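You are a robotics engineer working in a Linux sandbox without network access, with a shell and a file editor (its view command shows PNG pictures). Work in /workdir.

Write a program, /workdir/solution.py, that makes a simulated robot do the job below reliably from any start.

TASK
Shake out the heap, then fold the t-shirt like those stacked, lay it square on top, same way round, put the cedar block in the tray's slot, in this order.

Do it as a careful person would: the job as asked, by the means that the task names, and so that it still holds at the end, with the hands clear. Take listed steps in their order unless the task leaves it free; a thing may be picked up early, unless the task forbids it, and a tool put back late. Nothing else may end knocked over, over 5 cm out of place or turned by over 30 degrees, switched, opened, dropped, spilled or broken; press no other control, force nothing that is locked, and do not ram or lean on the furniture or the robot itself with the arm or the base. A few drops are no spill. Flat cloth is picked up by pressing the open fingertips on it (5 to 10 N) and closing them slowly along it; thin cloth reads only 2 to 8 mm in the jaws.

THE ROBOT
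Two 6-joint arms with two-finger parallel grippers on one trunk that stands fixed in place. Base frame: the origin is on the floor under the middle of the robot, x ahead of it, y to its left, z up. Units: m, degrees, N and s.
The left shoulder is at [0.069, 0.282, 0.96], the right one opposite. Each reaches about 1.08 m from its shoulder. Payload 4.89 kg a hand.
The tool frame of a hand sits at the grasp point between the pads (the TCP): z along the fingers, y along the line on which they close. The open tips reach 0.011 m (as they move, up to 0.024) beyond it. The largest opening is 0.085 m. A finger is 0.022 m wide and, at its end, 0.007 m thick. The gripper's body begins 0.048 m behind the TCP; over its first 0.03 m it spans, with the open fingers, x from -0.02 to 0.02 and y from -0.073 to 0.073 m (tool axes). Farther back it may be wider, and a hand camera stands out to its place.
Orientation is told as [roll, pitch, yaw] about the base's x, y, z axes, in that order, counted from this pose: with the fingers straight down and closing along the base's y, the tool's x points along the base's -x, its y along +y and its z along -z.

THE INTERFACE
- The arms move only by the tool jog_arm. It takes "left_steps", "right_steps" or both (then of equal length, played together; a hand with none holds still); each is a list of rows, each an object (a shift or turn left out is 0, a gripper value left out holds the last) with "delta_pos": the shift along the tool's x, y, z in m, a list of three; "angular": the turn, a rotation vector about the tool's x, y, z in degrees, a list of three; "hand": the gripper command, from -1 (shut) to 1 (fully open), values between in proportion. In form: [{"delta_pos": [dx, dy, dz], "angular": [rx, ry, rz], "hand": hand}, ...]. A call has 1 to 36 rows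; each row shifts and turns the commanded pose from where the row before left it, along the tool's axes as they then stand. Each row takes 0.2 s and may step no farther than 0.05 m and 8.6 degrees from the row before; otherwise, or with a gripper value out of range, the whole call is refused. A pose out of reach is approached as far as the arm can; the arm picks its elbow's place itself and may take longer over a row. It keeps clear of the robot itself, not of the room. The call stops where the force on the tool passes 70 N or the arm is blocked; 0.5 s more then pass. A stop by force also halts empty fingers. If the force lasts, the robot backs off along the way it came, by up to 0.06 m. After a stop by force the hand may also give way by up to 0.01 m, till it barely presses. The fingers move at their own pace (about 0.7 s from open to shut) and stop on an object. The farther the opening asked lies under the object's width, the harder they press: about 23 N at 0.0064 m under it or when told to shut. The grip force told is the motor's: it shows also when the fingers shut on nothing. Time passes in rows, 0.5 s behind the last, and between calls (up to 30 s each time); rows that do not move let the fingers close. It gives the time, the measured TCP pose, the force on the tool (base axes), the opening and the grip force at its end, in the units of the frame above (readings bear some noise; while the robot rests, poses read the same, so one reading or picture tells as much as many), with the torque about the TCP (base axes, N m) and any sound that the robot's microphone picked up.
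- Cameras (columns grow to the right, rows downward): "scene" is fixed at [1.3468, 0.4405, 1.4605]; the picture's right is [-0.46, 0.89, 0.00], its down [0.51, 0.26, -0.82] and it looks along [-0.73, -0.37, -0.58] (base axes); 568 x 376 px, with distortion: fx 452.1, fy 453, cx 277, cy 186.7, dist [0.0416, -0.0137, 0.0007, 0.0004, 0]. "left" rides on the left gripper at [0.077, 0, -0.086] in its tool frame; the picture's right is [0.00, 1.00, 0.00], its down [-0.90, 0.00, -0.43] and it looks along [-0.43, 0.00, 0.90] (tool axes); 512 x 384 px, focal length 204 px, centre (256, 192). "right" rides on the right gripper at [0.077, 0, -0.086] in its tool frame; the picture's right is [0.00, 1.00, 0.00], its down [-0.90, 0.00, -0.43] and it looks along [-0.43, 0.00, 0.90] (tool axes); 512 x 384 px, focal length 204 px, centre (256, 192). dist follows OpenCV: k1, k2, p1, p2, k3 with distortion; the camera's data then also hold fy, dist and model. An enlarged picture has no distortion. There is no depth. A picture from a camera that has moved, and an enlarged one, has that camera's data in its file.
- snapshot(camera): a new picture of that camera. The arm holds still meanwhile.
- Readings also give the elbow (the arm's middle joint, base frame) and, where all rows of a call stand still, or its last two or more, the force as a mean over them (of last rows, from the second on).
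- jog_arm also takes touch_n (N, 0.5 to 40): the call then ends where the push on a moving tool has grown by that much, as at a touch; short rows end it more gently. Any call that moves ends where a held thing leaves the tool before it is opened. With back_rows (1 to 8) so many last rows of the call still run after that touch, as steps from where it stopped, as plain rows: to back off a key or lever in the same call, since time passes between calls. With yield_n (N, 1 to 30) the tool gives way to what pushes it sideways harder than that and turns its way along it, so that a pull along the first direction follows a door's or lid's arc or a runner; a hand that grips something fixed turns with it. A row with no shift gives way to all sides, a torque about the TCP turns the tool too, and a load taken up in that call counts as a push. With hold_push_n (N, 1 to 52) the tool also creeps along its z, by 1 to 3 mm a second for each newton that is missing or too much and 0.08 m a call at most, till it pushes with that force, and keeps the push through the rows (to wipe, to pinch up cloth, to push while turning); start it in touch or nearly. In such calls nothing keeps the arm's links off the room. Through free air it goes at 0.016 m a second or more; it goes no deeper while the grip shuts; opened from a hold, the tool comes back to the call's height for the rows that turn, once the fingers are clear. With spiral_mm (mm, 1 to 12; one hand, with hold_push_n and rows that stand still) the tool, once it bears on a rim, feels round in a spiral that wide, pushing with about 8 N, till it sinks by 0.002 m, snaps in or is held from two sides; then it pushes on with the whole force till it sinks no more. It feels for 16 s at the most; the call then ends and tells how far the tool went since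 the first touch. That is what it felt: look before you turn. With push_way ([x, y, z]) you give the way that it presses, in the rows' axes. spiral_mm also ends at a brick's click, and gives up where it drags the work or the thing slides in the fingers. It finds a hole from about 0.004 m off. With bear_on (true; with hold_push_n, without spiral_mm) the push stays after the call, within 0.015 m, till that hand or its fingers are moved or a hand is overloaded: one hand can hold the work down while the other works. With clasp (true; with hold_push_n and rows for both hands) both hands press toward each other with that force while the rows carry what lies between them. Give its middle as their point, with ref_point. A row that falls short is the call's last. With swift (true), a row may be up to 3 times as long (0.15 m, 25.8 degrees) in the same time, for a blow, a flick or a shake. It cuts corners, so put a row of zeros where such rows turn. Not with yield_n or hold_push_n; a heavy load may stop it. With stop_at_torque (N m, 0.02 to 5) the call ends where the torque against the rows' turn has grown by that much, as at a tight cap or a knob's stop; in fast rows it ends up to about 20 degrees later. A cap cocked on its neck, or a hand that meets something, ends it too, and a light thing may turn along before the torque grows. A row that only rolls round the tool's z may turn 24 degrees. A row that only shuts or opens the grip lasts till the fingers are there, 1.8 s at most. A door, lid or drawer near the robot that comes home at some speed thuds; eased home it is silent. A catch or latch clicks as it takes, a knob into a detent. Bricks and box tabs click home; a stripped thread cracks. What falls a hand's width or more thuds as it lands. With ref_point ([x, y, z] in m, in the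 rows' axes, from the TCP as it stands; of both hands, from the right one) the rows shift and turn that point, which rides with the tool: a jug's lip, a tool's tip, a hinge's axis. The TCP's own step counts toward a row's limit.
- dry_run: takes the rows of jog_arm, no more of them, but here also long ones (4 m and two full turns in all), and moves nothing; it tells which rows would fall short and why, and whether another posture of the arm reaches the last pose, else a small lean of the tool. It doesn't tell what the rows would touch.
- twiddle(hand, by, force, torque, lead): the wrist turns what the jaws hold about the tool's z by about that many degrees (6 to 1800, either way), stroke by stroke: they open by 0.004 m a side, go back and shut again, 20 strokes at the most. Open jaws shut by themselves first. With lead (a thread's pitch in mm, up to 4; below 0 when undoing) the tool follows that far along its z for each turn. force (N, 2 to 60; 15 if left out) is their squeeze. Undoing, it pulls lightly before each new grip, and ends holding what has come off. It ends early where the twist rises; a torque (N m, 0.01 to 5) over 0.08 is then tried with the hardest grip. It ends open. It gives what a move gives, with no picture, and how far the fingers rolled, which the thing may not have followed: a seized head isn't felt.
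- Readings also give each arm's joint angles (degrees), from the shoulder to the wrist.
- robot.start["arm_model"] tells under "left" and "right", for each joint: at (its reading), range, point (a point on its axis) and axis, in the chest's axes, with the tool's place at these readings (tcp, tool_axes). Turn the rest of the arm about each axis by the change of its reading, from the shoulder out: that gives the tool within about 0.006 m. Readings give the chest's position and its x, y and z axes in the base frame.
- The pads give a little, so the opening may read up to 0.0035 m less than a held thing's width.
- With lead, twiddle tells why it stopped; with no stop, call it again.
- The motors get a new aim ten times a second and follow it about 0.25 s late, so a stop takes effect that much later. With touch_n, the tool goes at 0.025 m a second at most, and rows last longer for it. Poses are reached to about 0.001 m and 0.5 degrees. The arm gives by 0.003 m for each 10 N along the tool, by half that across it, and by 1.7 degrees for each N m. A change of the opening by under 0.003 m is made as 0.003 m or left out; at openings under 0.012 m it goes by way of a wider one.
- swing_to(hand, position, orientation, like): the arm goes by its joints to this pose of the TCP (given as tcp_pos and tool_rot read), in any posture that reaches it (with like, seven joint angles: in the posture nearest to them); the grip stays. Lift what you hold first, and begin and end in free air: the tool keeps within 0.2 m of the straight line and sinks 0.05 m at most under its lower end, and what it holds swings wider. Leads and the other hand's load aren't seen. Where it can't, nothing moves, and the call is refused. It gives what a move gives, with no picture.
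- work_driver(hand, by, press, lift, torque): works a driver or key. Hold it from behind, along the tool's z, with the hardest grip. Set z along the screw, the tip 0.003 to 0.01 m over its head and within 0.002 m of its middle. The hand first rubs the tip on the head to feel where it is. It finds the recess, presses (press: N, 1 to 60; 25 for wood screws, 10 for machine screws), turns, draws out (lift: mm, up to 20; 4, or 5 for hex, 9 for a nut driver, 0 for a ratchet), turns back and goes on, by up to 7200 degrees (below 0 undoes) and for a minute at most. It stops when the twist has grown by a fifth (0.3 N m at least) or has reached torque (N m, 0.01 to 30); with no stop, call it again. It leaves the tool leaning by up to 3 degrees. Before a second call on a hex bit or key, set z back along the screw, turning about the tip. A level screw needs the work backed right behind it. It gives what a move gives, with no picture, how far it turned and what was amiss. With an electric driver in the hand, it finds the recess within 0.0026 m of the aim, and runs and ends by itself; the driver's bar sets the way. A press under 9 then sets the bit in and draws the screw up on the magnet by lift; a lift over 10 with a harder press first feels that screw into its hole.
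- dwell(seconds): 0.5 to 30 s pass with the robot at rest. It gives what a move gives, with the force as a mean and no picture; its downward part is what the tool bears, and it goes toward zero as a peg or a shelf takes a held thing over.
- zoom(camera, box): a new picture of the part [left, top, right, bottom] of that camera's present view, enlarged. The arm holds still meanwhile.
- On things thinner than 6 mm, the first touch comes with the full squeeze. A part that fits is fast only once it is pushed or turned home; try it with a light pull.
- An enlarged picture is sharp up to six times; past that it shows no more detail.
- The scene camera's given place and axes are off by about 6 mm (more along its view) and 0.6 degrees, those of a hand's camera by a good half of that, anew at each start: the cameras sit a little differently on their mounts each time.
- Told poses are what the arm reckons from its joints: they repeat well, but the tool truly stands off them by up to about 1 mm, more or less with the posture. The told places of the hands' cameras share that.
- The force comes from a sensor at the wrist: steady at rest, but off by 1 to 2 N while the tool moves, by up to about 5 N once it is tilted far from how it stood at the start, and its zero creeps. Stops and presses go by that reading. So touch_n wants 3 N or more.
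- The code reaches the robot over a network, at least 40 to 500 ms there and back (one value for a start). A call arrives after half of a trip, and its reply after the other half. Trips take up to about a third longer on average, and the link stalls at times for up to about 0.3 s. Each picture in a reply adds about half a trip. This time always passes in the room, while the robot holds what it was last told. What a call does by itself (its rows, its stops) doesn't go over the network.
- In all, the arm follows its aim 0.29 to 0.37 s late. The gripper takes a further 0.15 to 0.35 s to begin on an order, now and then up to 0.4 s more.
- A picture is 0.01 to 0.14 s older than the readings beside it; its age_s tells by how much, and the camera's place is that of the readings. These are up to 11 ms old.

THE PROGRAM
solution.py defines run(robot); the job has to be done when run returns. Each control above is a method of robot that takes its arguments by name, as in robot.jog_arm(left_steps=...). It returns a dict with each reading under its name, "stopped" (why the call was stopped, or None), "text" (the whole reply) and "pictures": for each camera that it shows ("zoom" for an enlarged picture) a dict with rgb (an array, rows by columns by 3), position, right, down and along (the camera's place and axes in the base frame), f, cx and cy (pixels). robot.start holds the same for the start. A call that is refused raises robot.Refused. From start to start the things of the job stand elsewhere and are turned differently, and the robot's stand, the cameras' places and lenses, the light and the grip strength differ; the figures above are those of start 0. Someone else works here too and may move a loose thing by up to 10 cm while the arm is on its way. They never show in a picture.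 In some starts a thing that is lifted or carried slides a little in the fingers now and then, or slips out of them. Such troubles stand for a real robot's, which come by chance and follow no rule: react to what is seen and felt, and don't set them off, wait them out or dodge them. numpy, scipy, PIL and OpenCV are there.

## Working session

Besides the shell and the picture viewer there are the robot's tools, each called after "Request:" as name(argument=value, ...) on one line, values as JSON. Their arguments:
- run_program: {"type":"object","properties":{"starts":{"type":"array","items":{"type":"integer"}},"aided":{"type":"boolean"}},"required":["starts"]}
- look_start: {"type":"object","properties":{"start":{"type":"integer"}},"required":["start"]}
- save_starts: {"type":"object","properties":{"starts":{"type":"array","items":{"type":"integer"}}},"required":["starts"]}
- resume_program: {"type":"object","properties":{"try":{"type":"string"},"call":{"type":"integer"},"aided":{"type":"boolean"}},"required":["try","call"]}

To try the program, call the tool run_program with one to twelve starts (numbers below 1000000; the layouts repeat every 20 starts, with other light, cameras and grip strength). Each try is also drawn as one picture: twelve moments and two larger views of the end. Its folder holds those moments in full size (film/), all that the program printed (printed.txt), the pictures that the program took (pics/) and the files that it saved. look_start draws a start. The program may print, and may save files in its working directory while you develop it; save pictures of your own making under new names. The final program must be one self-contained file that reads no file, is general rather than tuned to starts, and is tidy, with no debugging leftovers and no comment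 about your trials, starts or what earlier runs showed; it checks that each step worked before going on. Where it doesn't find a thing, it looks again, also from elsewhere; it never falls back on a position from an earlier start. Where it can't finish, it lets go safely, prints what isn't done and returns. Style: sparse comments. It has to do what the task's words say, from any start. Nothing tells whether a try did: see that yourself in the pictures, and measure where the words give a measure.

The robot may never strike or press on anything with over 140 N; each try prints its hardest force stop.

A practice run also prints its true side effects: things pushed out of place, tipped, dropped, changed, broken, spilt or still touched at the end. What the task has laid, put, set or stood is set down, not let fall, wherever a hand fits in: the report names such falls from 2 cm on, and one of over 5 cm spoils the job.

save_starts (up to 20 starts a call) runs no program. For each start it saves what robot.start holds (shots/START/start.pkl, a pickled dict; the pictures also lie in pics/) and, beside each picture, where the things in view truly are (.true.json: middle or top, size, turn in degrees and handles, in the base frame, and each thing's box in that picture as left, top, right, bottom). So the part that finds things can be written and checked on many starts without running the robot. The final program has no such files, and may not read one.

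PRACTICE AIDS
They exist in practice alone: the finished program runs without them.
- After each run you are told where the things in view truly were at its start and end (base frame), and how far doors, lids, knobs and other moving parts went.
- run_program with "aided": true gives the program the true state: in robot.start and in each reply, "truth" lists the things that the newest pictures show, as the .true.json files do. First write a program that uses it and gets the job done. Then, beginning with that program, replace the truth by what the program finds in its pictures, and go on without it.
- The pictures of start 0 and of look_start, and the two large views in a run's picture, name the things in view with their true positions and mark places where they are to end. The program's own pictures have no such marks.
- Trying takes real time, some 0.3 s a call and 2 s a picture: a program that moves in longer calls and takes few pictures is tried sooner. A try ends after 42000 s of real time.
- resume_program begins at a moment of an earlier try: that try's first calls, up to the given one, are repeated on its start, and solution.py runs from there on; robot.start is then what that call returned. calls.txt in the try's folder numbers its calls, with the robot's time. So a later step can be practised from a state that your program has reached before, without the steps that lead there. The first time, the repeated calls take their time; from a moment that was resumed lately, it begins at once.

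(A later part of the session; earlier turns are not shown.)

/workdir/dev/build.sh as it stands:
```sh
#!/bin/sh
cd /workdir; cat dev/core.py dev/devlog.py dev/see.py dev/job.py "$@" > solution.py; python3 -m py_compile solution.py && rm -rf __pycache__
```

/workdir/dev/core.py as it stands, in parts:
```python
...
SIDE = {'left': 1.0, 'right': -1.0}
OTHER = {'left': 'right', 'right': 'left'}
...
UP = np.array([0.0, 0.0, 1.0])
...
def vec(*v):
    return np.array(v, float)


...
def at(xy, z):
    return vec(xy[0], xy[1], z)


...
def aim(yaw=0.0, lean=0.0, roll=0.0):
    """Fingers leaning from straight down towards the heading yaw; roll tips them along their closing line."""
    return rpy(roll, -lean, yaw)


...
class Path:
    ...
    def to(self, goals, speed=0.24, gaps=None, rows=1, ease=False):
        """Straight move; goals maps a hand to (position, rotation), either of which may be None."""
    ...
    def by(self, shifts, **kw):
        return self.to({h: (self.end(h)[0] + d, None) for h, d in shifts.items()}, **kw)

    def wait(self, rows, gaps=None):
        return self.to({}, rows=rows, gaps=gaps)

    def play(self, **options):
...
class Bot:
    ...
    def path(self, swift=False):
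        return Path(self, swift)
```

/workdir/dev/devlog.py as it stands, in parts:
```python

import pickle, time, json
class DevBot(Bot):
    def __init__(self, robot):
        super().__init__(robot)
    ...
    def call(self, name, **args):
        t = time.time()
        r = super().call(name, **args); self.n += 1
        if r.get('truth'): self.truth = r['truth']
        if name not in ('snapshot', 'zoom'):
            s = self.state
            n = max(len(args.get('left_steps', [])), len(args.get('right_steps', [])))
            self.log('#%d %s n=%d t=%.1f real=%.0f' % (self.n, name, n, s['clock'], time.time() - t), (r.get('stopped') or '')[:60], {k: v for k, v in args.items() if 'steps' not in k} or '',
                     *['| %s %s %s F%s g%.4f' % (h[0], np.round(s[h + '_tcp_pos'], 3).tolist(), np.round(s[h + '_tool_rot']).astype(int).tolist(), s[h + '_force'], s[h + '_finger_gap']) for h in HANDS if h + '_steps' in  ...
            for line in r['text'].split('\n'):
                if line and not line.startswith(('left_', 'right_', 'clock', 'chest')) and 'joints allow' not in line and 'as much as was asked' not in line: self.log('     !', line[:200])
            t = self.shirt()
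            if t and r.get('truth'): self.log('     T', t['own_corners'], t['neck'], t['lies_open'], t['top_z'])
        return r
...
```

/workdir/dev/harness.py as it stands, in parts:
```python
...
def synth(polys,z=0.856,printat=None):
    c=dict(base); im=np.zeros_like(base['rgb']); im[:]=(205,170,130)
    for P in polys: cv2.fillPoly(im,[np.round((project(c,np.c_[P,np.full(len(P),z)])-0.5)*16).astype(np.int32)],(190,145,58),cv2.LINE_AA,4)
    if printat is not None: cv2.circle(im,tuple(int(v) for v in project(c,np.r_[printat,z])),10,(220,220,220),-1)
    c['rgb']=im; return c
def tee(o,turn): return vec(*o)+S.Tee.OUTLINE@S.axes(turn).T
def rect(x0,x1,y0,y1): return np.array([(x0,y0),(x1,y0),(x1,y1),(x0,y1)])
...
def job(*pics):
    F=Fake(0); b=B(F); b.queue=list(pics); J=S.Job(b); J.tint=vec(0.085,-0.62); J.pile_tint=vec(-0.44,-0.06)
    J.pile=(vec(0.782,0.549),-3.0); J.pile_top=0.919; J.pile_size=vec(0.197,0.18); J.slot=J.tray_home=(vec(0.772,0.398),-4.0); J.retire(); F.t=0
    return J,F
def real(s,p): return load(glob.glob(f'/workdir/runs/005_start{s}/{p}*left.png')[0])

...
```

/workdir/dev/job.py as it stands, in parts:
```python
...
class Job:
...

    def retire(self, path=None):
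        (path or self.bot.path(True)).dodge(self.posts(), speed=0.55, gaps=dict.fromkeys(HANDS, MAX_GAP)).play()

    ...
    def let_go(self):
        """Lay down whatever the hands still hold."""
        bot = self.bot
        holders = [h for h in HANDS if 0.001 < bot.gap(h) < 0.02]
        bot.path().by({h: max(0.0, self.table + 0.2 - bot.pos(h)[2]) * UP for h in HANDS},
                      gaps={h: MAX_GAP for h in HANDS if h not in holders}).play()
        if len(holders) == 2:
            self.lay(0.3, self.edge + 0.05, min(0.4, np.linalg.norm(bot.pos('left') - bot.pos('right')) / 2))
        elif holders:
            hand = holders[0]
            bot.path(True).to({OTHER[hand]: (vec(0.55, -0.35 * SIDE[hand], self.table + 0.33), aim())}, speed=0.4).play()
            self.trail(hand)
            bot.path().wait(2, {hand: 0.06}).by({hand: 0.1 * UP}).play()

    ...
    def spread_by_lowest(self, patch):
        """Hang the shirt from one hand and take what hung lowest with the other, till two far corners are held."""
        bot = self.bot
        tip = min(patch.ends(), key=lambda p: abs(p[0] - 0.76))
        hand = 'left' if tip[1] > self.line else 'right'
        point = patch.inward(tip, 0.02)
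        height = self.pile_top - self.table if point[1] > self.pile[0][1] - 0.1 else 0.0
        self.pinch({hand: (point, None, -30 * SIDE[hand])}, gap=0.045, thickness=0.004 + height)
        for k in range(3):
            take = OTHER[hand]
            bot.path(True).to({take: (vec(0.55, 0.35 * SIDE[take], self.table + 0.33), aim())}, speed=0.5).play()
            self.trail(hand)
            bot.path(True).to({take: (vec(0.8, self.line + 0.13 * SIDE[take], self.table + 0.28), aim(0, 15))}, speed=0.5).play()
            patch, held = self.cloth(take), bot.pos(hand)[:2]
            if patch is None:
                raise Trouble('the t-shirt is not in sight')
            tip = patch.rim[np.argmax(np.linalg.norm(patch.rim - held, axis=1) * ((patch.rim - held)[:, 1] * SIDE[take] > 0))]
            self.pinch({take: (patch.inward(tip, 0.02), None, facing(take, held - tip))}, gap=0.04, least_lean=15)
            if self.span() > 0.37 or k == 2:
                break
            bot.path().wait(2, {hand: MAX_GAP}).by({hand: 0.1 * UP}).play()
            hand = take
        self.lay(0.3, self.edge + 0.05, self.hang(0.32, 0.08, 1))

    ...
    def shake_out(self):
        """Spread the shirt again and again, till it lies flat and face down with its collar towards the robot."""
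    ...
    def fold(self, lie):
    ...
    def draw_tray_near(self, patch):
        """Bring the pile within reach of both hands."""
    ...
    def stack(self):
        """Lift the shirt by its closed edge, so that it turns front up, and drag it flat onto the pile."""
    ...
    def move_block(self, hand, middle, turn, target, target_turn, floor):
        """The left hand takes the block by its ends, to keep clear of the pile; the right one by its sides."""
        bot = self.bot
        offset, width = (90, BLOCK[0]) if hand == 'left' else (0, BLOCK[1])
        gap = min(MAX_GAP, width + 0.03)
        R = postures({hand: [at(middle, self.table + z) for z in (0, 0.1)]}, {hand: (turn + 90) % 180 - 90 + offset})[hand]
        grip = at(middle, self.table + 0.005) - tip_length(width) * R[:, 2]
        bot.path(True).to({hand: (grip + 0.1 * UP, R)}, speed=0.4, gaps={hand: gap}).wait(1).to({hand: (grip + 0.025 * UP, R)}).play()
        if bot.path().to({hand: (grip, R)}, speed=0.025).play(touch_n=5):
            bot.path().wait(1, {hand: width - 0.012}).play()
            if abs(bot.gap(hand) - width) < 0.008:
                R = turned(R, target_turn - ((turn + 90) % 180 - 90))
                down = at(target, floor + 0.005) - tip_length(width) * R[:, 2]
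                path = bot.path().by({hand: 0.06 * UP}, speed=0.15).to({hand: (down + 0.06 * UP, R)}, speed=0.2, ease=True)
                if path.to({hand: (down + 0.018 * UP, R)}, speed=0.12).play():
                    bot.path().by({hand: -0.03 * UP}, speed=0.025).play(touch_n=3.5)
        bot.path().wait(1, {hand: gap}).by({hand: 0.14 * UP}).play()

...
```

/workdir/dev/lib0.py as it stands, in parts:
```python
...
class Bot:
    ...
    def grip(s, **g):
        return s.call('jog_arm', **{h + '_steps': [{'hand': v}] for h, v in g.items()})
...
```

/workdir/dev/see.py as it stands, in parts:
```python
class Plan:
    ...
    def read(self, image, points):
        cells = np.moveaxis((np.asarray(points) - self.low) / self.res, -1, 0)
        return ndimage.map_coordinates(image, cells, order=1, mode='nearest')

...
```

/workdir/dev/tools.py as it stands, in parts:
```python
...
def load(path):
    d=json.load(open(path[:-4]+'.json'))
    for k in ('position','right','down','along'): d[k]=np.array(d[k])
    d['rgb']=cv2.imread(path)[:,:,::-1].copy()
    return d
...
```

Request:
run_program(starts=[0,1,2,3,4,5], aided=true)

```text
start 0: the program ran to its end; ended at 102 s after 58 calls; force stops 0; side effects: none; picture: runs/008_start0/film.png
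truly, at the start (base frame, m): yellow t-shirt middle [0.821, 0.065, 0.887], its own corners (two of the hem, then the upper outer ends) [[0.888, 0.097, 0.854], [0.819, 0.099, 0.852], [0.757, 0.137, 0.855], [0.856, -0.025, 0.855]], the middle of its top edge [0.758, 0.02, 0.859], 18% lying open; cedar block middle [0.726, -0.266, 0.86], turned -108.0 degrees; tray's slot top [0.772, 0.398, 0.858], turned -94.0 degrees; folded green t-shirt middle [0.782, 0.549, 0.909], turned -93.0 degrees; wooden tray middle [0.779, 0.507, 0.859], turned -94.0 degrees; folded white t-shirt middle [0.784, 0.554, 0.888], turned -92.0 degrees; folded blue t-shirt middle [0.778, 0.548, 0.868], turned -95.0 degrees
truly, at the end (base frame, m): yellow t-shirt middle [0.821, 0.065, 0.887], its own corners (two of the hem, then the upper outer ends) [[0.888, 0.097, 0.854], [0.819, 0.099, 0.852], [0.757, 0.137, 0.855], [0.856, -0.025, 0.855]], the middle of its top edge [0.758, 0.02, 0.859], 18% lying open; cedar block middle [0.775, 0.402, 0.868], turned -94.0 degrees; tray's slot top [0.774, 0.4, 0.858], turned -93.0 degrees; eyelet press lever middle [1.045, -0.23, 1.149], turned to -0.0 degrees (shut 0.0, open 50.0)
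truly, parts that move: eyelet press lever turns from 0 (shut) to 50 (open) degrees: -0 at the start, -0 to -0 on the way, -0 at the end; work table second drawer slides from 0 (shut) to 296 (open) mm: 0 at the start, 0 to 0 on the way, 0 at the end; work table third drawer slides from 0 (shut) to 296 (open) mm: 0 at the start, 0 to 0 on the way, 0 at the end; eyelet press ram slides from 0 (shut) to 22 (open) mm: -0 at the start, -0 to -0 on the way, -0 at the end; heat press heat dial turns from 0 (shut) to 180 (open) degrees: 0 at the start, 0 to 0 on the way, 0 at the end
t 102.1

start 1: the program ran to its end; ended at 107 s after 68 calls; force stops 0; side effects: none; picture: runs/008_start1/film.png
truly, at the start (base frame, m): yellow t-shirt middle [0.819, 0.076, 0.887], its own corners (two of the hem, then the upper outer ends) [[0.752, 0.043, 0.854], [0.821, 0.041, 0.852], [0.883, 0.003, 0.855], [0.784, 0.165, 0.855]], the middle of its top edge [0.882, 0.12, 0.859], 18% lying open; cedar block middle [0.704, -0.244, 0.86], turned -66.0 degrees; tray's slot top [0.773, 0.376, 0.858], turned -83.0 degrees
truly, at the end (base frame, m): yellow t-shirt middle [0.819, 0.076, 0.887], its own corners (two of the hem, then the upper outer ends) [[0.752, 0.043, 0.854], [0.821, 0.041, 0.852], [0.883, 0.003, 0.855], [0.784, 0.165, 0.855]], the middle of its top edge [0.882, 0.12, 0.859], 18% lying open; cedar block middle [0.772, 0.375, 0.868], turned -83.0 degrees; tray's slot top [0.773, 0.376, 0.858], turned -84.0 degrees; eyelet press lever middle [1.045, -0.23, 1.149], turned to -0.0 degrees (shut 0.0, open 50.0)
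truly, parts that move: eyelet press lever turns from 0 (shut) to 50 (open) degrees: -0 at the start, -0 to -0 on the way, -0 at the end; work table second drawer slides from 0 (shut) to 296 (open) mm: 0 at the start, 0 to 0 on the way, 0 at the end; work table third drawer slides from 0 (shut) to 296 (open) mm: 0 at the start, 0 to 0 on the way, 0 at the end; eyelet press ram slides from 0 (shut) to 22 (open) mm: -0 at the start, -0 to -0 on the way, -0 at the end; heat press heat dial turns from 0 (shut) to 180 (open) degrees: 0 at the start, 0 to 0 on the way, 0 at the end
t 107.2

start 2: the program ran to its end; ended at 102 s after 58 calls; force stops 0; side effects: none; picture: runs/008_start2/film.png
truly, at the start (base frame, m): yellow t-shirt middle [0.821, 0.065, 0.887], its own corners (two of the hem, then the upper outer ends) [[0.888, 0.097, 0.854], [0.819, 0.099, 0.852], [0.757, 0.137, 0.855], [0.856, -0.025, 0.855]], the middle of its top edge [0.758, 0.02, 0.859], 18% lying open; cedar block middle [0.709, -0.27, 0.86], turned -120.0 degrees; tray's slot top [0.768, 0.395, 0.858], turned -92.0 degrees
truly, at the end (base frame, m): yellow t-shirt middle [0.821, 0.065, 0.887], its own corners (two of the hem, then the upper outer ends) [[0.888, 0.097, 0.854], [0.819, 0.099, 0.852], [0.757, 0.137, 0.855], [0.856, -0.025, 0.855]], the middle of its top edge [0.758, 0.02, 0.859], 18% lying open; cedar block middle [0.766, 0.395, 0.868], turned -92.0 degrees; tray's slot top [0.765, 0.395, 0.858], turned -92.0 degrees; eyelet press lever middle [1.045, -0.23, 1.149], turned to -0.0 degrees (shut 0.0, open 50.0)
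truly, parts that move: eyelet press lever turns from 0 (shut) to 50 (open) degrees: -0 at the start, -0 to -0 on the way, -0 at the end; work table second drawer slides from 0 (shut) to 296 (open) mm: 0 at the start, 0 to 0 on the way, 0 at the end; work table third drawer slides from 0 (shut) to 296 (open) mm: 0 at the start, 0 to 0 on the way, 0 at the end; eyelet press ram slides from 0 (shut) to 22 (open) mm: -0 at the start, -0 to -0 on the way, -0 at the end; heat press heat dial turns from 0 (shut) to 180 (open) degrees: 0 at the start, 0 to 0 on the way, 0 at the end
t 102.0

start 3: the program ran to its end; ended at 110 s after 58 calls; force stops 0; side effects: none; picture: runs/008_start3/film.png
truly, at the start (base frame, m): yellow t-shirt middle [0.821, 0.065, 0.887], its own corners (two of the hem, then the upper outer ends) [[0.888, 0.097, 0.854], [0.819, 0.099, 0.852], [0.757, 0.137, 0.855], [0.856, -0.025, 0.855]], the middle of its top edge [0.758, 0.02, 0.859], 18% lying open; cedar block middle [0.72, -0.248, 0.86], turned -103.0 degrees; tray's slot top [0.742, 0.384, 0.858], turned -98.0 degrees; folded green t-shirt middle [0.763, 0.534, 0.909], turned -98.0 degrees; wooden tray middle [0.757, 0.492, 0.859], turned -98.0 degrees
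truly, at the end (base frame, m): yellow t-shirt middle [0.821, 0.065, 0.887], its own corners (two of the hem, then the upper outer ends) [[0.888, 0.097, 0.854], [0.819, 0.099, 0.852], [0.757, 0.137, 0.855], [0.856, -0.025, 0.855]], the middle of its top edge [0.758, 0.02, 0.859], 18% lying open; cedar block middle [0.744, 0.39, 0.868], turned -98.0 degrees; tray's slot top [0.744, 0.388, 0.858], turned -98.0 degrees; eyelet press lever middle [1.045, -0.23, 1.149], turned to -0.0 degrees (shut 0.0, open 50.0)
truly, parts that move: eyelet press lever turns from 0 (shut) to 50 (open) degrees: -0 at the start, -0 to -0 on the way, -0 at the end; work table second drawer slides from 0 (shut) to 296 (open) mm: 0 at the start, 0 to 0 on the way, 0 at the end; work table third drawer slides from 0 (shut) to 296 (open) mm: 0 at the start, 0 to 0 on the way, 0 at the end; eyelet press ram slides from 0 (shut) to 22 (open) mm: -0 at the start, -0 to -0 on the way, -0 at the end; heat press heat dial turns from 0 (shut) to 180 (open) degrees: 0 at the start, 0 to 0 on the way, 0 at the end
t 110.2

start 4: the program ran to its end; ended at 88 s after 58 calls; force stops 0; side effects: none; picture: runs/008_start4/film.png
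truly, at the start (base frame, m): yellow t-shirt middle [0.821, 0.065, 0.887], its own corners (two of the hem, then the upper outer ends) [[0.888, 0.098, 0.854], [0.819, 0.1, 0.852], [0.756, 0.138, 0.855], [0.856, -0.025, 0.855]], the middle of its top edge [0.758, 0.02, 0.859], 18% lying open; cedar block middle [0.721, -0.262, 0.86], turned -61.0 degrees; tray's slot top [0.752, 0.392, 0.858], turned -92.0 degrees
truly, at the end (base frame, m): yellow t-shirt middle [0.821, 0.065, 0.887], its own corners (two of the hem, then the upper outer ends) [[0.888, 0.098, 0.854], [0.819, 0.1, 0.852], [0.756, 0.138, 0.855], [0.856, -0.025, 0.855]], the middle of its top edge [0.758, 0.02, 0.859], 18% lying open; cedar block middle [0.752, 0.394, 0.868], turned -92.0 degrees; tray's slot top [0.752, 0.394, 0.858], turned -92.0 degrees; eyelet press lever middle [1.045, -0.23, 1.149], turned to -0.0 degrees (shut 0.0, open 50.0)
truly, parts that move: eyelet press lever turns from 0 (shut) to 50 (open) degrees: -0 at the start, -0 to -0 on the way, -0 at the end; work table second drawer slides from 0 (shut) to 296 (open) mm: 0 at the start, 0 to 0 on the way, 0 at the end; work table third drawer slides from 0 (shut) to 296 (open) mm: 0 at the start, 0 to 0 on the way, 0 at the end; eyelet press ram slides from 0 (shut) to 22 (open) mm: -0 at the start, -0 to -0 on the way, -0 at the end; heat press heat dial turns from 0 (shut) to 180 (open) degrees: 0 at the start, 0 to 0 on the way, 0 at the end
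t 88.2

start 5: the program ran to its end; ended at 130 s after 69 calls; force stops 0; side effects: none; picture: runs/008_start5/film.png
truly, at the start (base frame, m): yellow t-shirt middle [0.821, 0.065, 0.887], its own corners (two of the hem, then the upper outer ends) [[0.888, 0.097, 0.854], [0.819, 0.099, 0.852], [0.757, 0.137, 0.855], [0.856, -0.025, 0.855]], the middle of its top edge [0.758, 0.02, 0.859], 18% lying open; cedar block middle [0.703, -0.238, 0.86], turned -89.0 degrees; tray's slot top [0.752, 0.385, 0.858], turned -87.0 degrees; folded green t-shirt middle [0.743, 0.536, 0.909], turned -86.0 degrees; folded white t-shirt middle [0.744, 0.544, 0.888], turned -85.0 degrees; wooden tray middle [0.745, 0.494, 0.859], turned -87.0 degrees; folded blue t-shirt middle [0.739, 0.535, 0.868], turned -88.0 degrees
truly, at the end (base frame, m): yellow t-shirt middle [0.821, 0.065, 0.887], its own corners (two of the hem, then the upper outer ends) [[0.888, 0.097, 0.854], [0.819, 0.099, 0.852], [0.757, 0.137, 0.855], [0.856, -0.025, 0.855]], the middle of its top edge [0.758, 0.02, 0.859], 18% lying open; cedar block middle [0.753, 0.387, 0.868], turned -86.0 degrees; tray's slot top [0.749, 0.385, 0.858], turned -86.0 degrees; eyelet press lever middle [1.045, -0.23, 1.149], turned to -0.0 degrees (shut 0.0, open 50.0)
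truly, parts that move: eyelet press lever turns from 0 (shut) to 50 (open) degrees: -0 at the start, -0 to -0 on the way, -0 at the end; work table second drawer slides from 0 (shut) to 296 (open) mm: 0 at the start, 0 to 0 on the way, 0 at the end; work table third drawer slides from 0 (shut) to 296 (open) mm: 0 at the start, 0 to 0 on the way, 0 at the end; eyelet press ram slides from 0 (shut) to 22 (open) mm: -0 at the start, -0 to -0 on the way, -0 at the end; heat press heat dial turns from 0 (shut) to 180 (open) degrees: 0 at the start, 0 to 0 on the way, 0 at the end
t 129.6
```

```bash
cd /workdir; for s in 0 1 2 3 4 5; do grep -E "^(survey|TRAY)" runs/008_start$s/log.txt; done; cut -c1-190 runs/008_start5/log.txt | grep -v "     T"
```

```text
survey 0.85 0.604 [0.0860000029206276, -0.5789999961853027] [-0.4059999883174896, -0.03799999877810478] ([0.782, 0.549], -3.5) 0.92 [0.197, 0.181] ([0.776, 0.4], -3.5)
TRAY ([0.743, 0.472], -4.0) ([0.734, 0.323], -3.5)
survey 0.849 0.6 [0.09600000083446503, -0.625] [-0.4230000078678131, -0.04500000178813934] ([0.751, 0.525], 6.0) 0.917 [0.199, 0.183] ([0.771, 0.374], 6.5)
TRAY ([0.713, 0.445], 5.5) ([0.731, 0.294], 5.5)
survey 0.85 0.6 [0.09000000357627869, -0.5590000152587891] [-0.4090000092983246, -0.03400000184774399] ([0.77, 0.545], -2.0) 0.919 [0.197, 0.181] ([0.768, 0.395], -2.0)
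TRAY ([0.731, 0.467], -2.0) ([0.727, 0.319], -2.5)
survey 0.85 0.602 [0.08799999952316284, -0.5799999833106995] [-0.40799999237060547, -0.039000000804662704] ([0.76, 0.537], -7.5) 0.919 [0.198, 0.181] ([0.745, 0.388], -8.0)
TRAY ([0.723, 0.462], -8.0) ([0.705, 0.313], -8.0)
survey 0.85 0.602 [0.1080000028014183, -0.5649999976158142] [-0.3630000054836273, -0.03500000014901161] ([0.754, 0.544], -2.5) 0.919 [0.196, 0.18] ([0.752, 0.394], -2.0)
TRAY ([0.716, 0.467], -2.0) ([0.714, 0.317], -2.0)
survey 0.85 0.604 [0.09700000286102295, -0.597000002861023] [-0.38600000739097595, -0.057999998331069946] ([0.743, 0.537], 2.5) 0.919 [0.199, 0.183] ([0.755, 0.385], 3.0)
TRAY ([0.706, 0.457], 2.5) ([0.717, 0.306], 3.0)
#1 jog_arm n=3 t=1.9 real=5  {'swift': True} | l [0.72, 0.12, 1.251] [0, -5, -5] F[0.4, 0.2, 0.5] g0.0852 | r [0.6, -0.25, 1.18] [0, -10, 20] F[-0.2, 0.2, -0.4] g0.0852
   #2 pic p01_look_left
   #3 pic p02_look_right
#4 jog_arm n=6 t=5.3 real=8  {'swift': True} | l [0.655, 0.199, 0.888] [0, 0, 0] F[0.4, 0.0, 0.4] g0.0196
#5 jog_arm n=10 t=7.2 real=7 stopped in row 5 (left hand): the force on the tool changed  {'touch_n': 4} | l [0.654, 0.2, 0.874] [0, 0, 0] F[0.5, 0.2, 1.6] g0.0196
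#6 jog_arm n=2 t=8.6 real=4   | l [0.654, 0.2, 0.954] [0, 0, 0] F[0.5, 0.5, 0.4] g0.0196
#7 jog_arm n=4 t=11.3 real=7  {'swift': True} | l [0.769, 0.488, 1.151] [0, 0, 0] F[0.3, -0.2, 0.0] g0.0852
   #8 pic p03_look_left
#9 jog_arm n=4 t=15.2 real=11  {'swift': True} | l [0.744, 0.536, 0.993] [0, 0, 0] F[0.2, -0.1, 0.5] g0.0200
#10 jog_arm n=20 t=18.6 real=14 stopped in row 12 (left hand): the force on the tool changed {'touch_n': 4} | l [0.743, 0.536, 0.943] [0, 0, 0] F[0.6, -0.2, 0.0] g0.0200
#11 jog_arm n=2 t=20.0 real=9   | l [0.743, 0.536, 1.023] [0, 0, 0] F[0.3, -0.1, 0.1] g0.0200
#12 jog_arm n=2 t=22.0 real=5  {'swift': True} | l [0.762, 0.486, 1.15] [0, 0, 0] F[0.5, 0.0, 0.1] g0.0852
   #13 pic p04_look_left
survey 0.85 0.604 [0.09700000286102295, -0.597000002861023] [-0.38600000739097595, -0.057999998331069946] ([0.743, 0.537], 2.5) 0.919 [0.199, 0.183] ([0.755, 0.385], 3.0)
TRUE [('cedar block', [0.703, -0.238, 0.86], None), ('folded green t-shirt', [0.743, 0.536, 0.909], None)]
#14 jog_arm n=6 t=24.9 real=9  {'swift': True} | l [0.756, 0.348, 0.904] [0, 0, 3] F[0.0, -0.4, 0.3] g0.0280
#15 jog_arm n=5 t=26.9 real=8  {'touch_n': 6} | l [0.756, 0.348, 0.882] [0, 0, 3] F[0.2, -0.5, 0.2] g0.0280
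#16 jog_arm n=1 t=28.7 real=8   | l [0.756, 0.348, 0.882] [0, 0, 3] F[0.9, -0.3, 0.7] g0.0060
#17 jog_arm n=7 t=31.1 real=13   | l [0.717, 0.269, 0.882] [0, 0, 3] F[1.7, 3.4, 0.2] g0.0060
#18 jog_arm n=5 t=33.5 real=10   | l [0.716, 0.269, 1.042] [0, 0, 3] F[0.3, -0.4, -0.2] g0.0220
#19 jog_arm n=2 t=35.5 real=5  {'swift': True} | l [0.724, 0.408, 1.15] [0, 0, 0] F[0.4, -0.3, -0.1] g0.0848
   #20 pic p05_look_left
TRAY ([0.706, 0.457], 2.5) ([0.717, 0.306], 3.0)
#21 jog_arm n=1 t=37.4 real=4  {'swift': True} | l [0.738, 0.325, 1.15] [0, 0, 0] F[0.5, 0.0, 0.4] g0.0848
   #22 pic p06_look_left
#23 jog_arm n=6 t=40.4 real=7  {'swift': True} | l [0.719, 0.27, 0.904] [0, 0, 3] F[0.8, 0.1, 0.2] g0.0284
#24 jog_arm n=5 t=42.4 real=5  {'touch_n': 6} | l [0.719, 0.271, 0.884] [0, 0, 3] F[0.1, 0.2, 0.0] g0.0284
#25 jog_arm n=1 t=44.3 real=9   | l [0.719, 0.271, 0.884] [0, 0, 3] F[0.5, -1.6, 0.2] g0.0060
#26 jog_arm n=7 t=46.7 real=17   | l [0.756, 0.347, 0.883] [0, 0, 3] F[-1.7, -4.0, 0.5] g0.0060
#27 jog_arm n=5 t=49.1 real=9   | l [0.756, 0.348, 1.043] [0, 0, 3] F[0.1, 0.1, -0.2] g0.0220
#28 jog_arm n=2 t=51.1 real=5  {'swift': True} | l [0.773, 0.404, 1.15] [0, 0, 0] F[0.6, 0.3, -0.1] g0.0852
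   #29 pic p07_look_left
#30 jog_arm n=3 t=53.7 real=5  {'swift': True} | l [0.721, 0.12, 1.25] [0, -5, -5] F[0.9, 0.1, -0.4] g0.0852 | r [0.6, -0.25, 1.181] [0, -10, 20] F[0.5, 0.5, -0.4] g0.0852
   #31 pic p08_look_right
#32 jog_arm n=2 t=56.1 real=5  {'swift': True} | r [0.721, -0.242, 1.07] [0, 0, 0] F[0.1, 0.0, -0.4] g0.0852
   #33 pic p09_look_right
#34 jog_arm n=5 t=58.7 real=6  {'swift': True} | r [0.7, -0.239, 0.904] [0, 0, 0] F[-0.1, 0.1, -0.1] g0.0620
#35 jog_arm n=6 t=60.9 real=6  {'touch_n': 5} | r [0.699, -0.239, 0.878] [0, 0, 0] F[0.3, 0.1, 0.2] g0.0620
#36 jog_arm n=1 t=62.7 real=5   | r [0.699, -0.239, 0.879] [0, 0, 0] F[0.3, 0.1, 0.2] g0.0320
#37 jog_arm n=15 t=66.7 real=14   | r [0.659, 0.05, 0.896] [0, 0, 0] F[-0.2, -0.2, 0.1] g0.0320
#38 jog_arm n=6 t=68.6 real=7 stopped in row 5 (right hand): the force on the tool changed {'touch_n': 3.5} | r [0.659, 0.05, 0.882] [0, 0, 0] F[0.2, 0.0, 0.4] g0.0320
#39 jog_arm n=4 t=71.0 real=8   | r [0.66, 0.05, 1.011] [0, 0, 0] F[0.2, 0.1, -0.7] g0.0620
     ! right hand out of reach, approached as far as the arm can: row 4 (row 4: the arm would meet the other arm; short by 0.012 m and 0.0 degrees)
#40 jog_arm n=4 t=73.7 real=7  {'swift': True} | l [0.72, 0.121, 1.25] [0, -5, -5] F[0.5, 0.2, 0.0] g0.0852 | r [0.601, -0.248, 1.181] [0, -10, 20] F[0.6, 0.0, -0.9] g0.0848
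   #41 pic p10_look_right
#42 jog_arm n=4 t=77.0 real=7  {'swift': True} | l [0.772, 0.403, 1.149] [0, 0, 0] F[0.6, 0.3, -0.1] g0.0852
   #43 pic p11_look_left
#44 jog_arm n=4 t=80.5 real=8  {'swift': True} | l [0.684, 0.055, 1.071] [0, 0, 0] F[0.5, 0.0, 0.4] g0.0852
   #45 pic p12_look_left
#46 jog_arm n=10 t=85.0 real=10  {'swift': True} | l [0.668, 0.051, 0.896] [0, 0, 90] F[0.1, 0.5, 0.3] g0.0852
#47 jog_arm n=5 t=87.0 real=6  {'touch_n': 5} | l [0.667, 0.052, 0.872] [0, 0, 90] F[0.1, 0.3, 0.5] g0.0852
#48 jog_arm n=1 t=88.8 real=8   | l [0.668, 0.052, 0.872] [0, 0, 90] F[0.2, 0.0, 1.2] g0.0700
#49 jog_arm n=17 t=91.3 real=9 stopped in row 9 (left hand): the held thing left the tool;   | l [0.704, 0.201, 0.934] [0, 0, 92] F[0.3, -0.3, 0.1] g0.0584
     ! stopped in row 9 (left hand): the held thing left the tool; the commanded pose is now the measured one
#50 jog_arm n=4 t=93.9 real=7   | l [0.704, 0.201, 1.074] [0, 0, 92] F[0.3, 0.2, 0.1] g0.0852
#51 jog_arm n=6 t=96.9 real=9  {'swift': True} | l [0.721, 0.121, 1.25] [0, -5, -5] F[0.3, 0.3, 0.2] g0.0852 | r [0.599, -0.251, 1.181] [0, -10, 20] F[0.0, 0.6, -0.7] g0.0848
   #52 pic p13_look_right
#53 jog_arm n=4 t=100.2 real=9  {'swift': True} | l [0.772, 0.406, 1.15] [0, 0, 0] F[0.2, -0.2, 0.2] g0.0852
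   #54 pic p14_look_left
#55 jog_arm n=4 t=103.0 real=7  {'swift': True} | l [0.706, 0.115, 1.07] [0, 0, 0] F[0.2, 0.4, -0.1] g0.0852
   #56 pic p15_look_left
#57 jog_arm n=10 t=107.5 real=11  {'swift': True} | l [0.69, 0.117, 0.897] [0, 0, 86] F[0.2, -0.1, 0.5] g0.0852
#58 jog_arm n=6 t=109.7 real=7  {'touch_n': 5} | l [0.689, 0.114, 0.871] [0, 0, 86] F[0.7, -0.2, 0.4] g0.0852
#59 jog_arm n=1 t=111.3 real=5   | l [0.689, 0.114, 0.871] [0, 0, 86] F[0.7, -0.1, 0.7] g0.0700
#60 jog_arm n=15 t=115.3 real=16   | l [0.752, 0.387, 0.896] [0, 0, 94] F[0.3, -0.3, -0.1] g0.0700
#61 jog_arm n=6 t=117.2 real=9 stopped in row 5 (left hand): the force on the tool changed  {'touch_n': 3.5} | l [0.753, 0.387, 0.879] [0, 0, 94] F[0.5, -0.2, 1.2] g0.0700
#62 jog_arm n=4 t=119.4 real=9   | l [0.752, 0.387, 1.019] [0, 0, 94] F[0.4, 0.2, -0.2] g0.0848
#63 jog_arm n=6 t=121.6 real=6  {'swift': True} | l [0.72, 0.121, 1.25] [0, -5, -5] F[0.2, 0.1, -0.6] g0.0848 | r [0.6, -0.25, 1.181] [0, -10, 20] F[0.4, 0.7, -0.6] g0.0848
   #64 pic p16_look_right
#65 jog_arm n=4 t=124.2 real=6  {'swift': True} | l [0.774, 0.407, 1.15] [0, 0, 0] F[0.1, 0.3, -0.3] g0.0848
   #66 pic p17_look_left
#67 jog_arm n=1 t=126.3 real=5  {'swift': True} | l [0.784, 0.406, 1.07] [0, 0, 0] F[0.2, 0.2, -0.3] g0.0848
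   #68 pic p18_look_left
#69 jog_arm n=4 t=129.6 real=11  {'swift': True} | l [0.721, 0.122, 1.25] [0, -5, -5] F[0.4, 0.0, -0.5] g0.0848 | r [0.6, -0.25, 1.181] [0, -10, 20] F[0.4, 0.1, -0.6] g0.0848
```

```bash
cd /workdir/dev; python3 - <<'E'
s=open('job.py').read()
s=s.replace('''    def retire(self, path=None):''','''    def aside(self, hand):
        return {hand: (vec(0.55, 0.35 * SIDE[hand], self.table + 0.33), aim())}

    def retire(self, path=None):''')
s=s.replace("bot.path(True).to({OTHER[hand]: (vec(0.55, -0.35 * SIDE[hand], self.table + 0.33), aim())}, speed=0.4).play()","bot.path(True).to(self.aside(OTHER[hand]), speed=0.5).play()")
s=s.replace("bot.path(True).to({take: (vec(0.55, 0.35 * SIDE[take], self.table + 0.33), aim())}, speed=0.5).play()","bot.path(True).to(self.aside(take), speed=0.5).play()")
s=s.replace("bot.path(True).to({hand: (grip + 0.1 * UP, R)}, speed=0.4, gaps={hand: gap}).wait(1).to({hand: (grip + 0.025 * UP, R)}).play()",
"path = bot.path(True).to({hand: (grip + 0.1 * UP, R), **self.aside(OTHER[hand])}, speed=0.4, gaps={hand: gap})\n        path.wait(1).to({hand: (grip + 0.025 * UP, R)}).play()")
s=s.replace("path = bot.path().by({hand: 0.06 * UP}, speed=0.15).to({hand: (down + 0.06 * UP, R)}, speed=0.2, ease=True)","path = bot.path().by({hand: 0.032 * UP}, speed=0.15).to({hand: (at(down, grip[2] + 0.032), R)}, speed=0.2, ease=True)")
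s=s.replace("down + 0.018 * UP, R)}, speed=0.12).play():\n                    bot.path().by({hand: -0.03 * UP}","down + 0.012 * UP, R)}, speed=0.1).play():\n                    bot.path().by({hand: -0.024 * UP}")
open('job.py','w').write(s)
s=open('devlog.py').read()
s=s.replace("        t = time.time()\n        r = super()","        t = time.time()\n        if self.state['clock'] > CAP: raise SystemError('cap')\n        r = super()")
s=s.replace("import pickle, time, json\n","import pickle, time, json\nCAP = 230\n")
open('devlog.py','w').write(s)
E
./build.sh; timeout 500 python3 t10.py | grep -v postures
```

```text
== ends
   t=27.2 calls=11
== lowest
   t=32.2 calls=14
== hem
   t=19.0 calls=9
== hem2
   t=19.0 calls=9
== diag
   t=19.4 calls=9
== far up
   t=19.0 calls=9
== far down
   t=33.6 calls=13
== near up
   t=33.2 calls=13
== fold
FOLD1 0.9413970893199652 [0.606 0.048] [1.    0.001]
FOLD2 [0.807 0.05 ] [0.372 0.178] 0.0
FOLD3 [0.706 0.05 ] [0.202 0.178] 0.0
   t=37.2 calls=14
== stack
STACKED [0.695 0.062] [0.172 0.15 ] 0.0 (array([0.73, 0.35]), 6.0)
   t=19.8 calls=8
== tray
   t=10.8 calls=6
== letgo
   t=1.0 calls=2
```

```bash
cd /workdir/dev; cat > t12.py <<'E'
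from harness import *
T=tee((0.605,0.05),0); H=T.copy(); H[:,1]=np.minimum(H[:,1],0.138); H2=H.copy(); H2[:,1]=np.maximum(H2[:,1],-0.038)
P=synth([rect(0.605,0.805,-0.038,0.138)])
J,F=job(load('/workdir/runs/004_start1/pics/003_right.png'),real(2,'p15'),synth([tee((0.95,0.05),180)],printat=(0.82,0.05)),synth([T]),synth([H]),synth([H2]),P)
lie=J.shake_out(); p=J.fold(lie)
J.find_pile=lambda:None
J.draw_tray_near(p); J.stack(); print(F.t)
E
python3 t12.py | grep -v postures
```

```text
STATE misfit 32.66693824867789 area 0.029103999999999998 flat True origin [0.931 0.212] d [-0.989 -0.149] front None sh False hem False
STATE misfit 3.8359409493351184 area 0.083692 flat False origin [0.539 0.055] d [0.998 0.07 ] front None sh False hem True
STATE misfit 1.0935647111041071 area 0.116772 flat True origin [0.951 0.051] d [-1.    -0.004] front True sh True hem True
STATE misfit 0.858975680479699 area 0.11715199999999999 flat True origin [0.605 0.049] d [1.    0.006] front False sh True hem True
FOLD1 0.9413970893199652 [0.606 0.048] [1.    0.001]
FOLD2 [0.807 0.05 ] [0.372 0.178] 0.0
FOLD3 [0.706 0.05 ] [0.202 0.178] 0.0
TRAY [-0.04  -0.192] (array([0.742, 0.357]), -3.0) (array([0.732, 0.206]), -4.0)
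STACKED [0.695 0.062] [0.172 0.15 ] 0.0 (array([0.742, 0.357]), -3.0)
132.99999999999997
```

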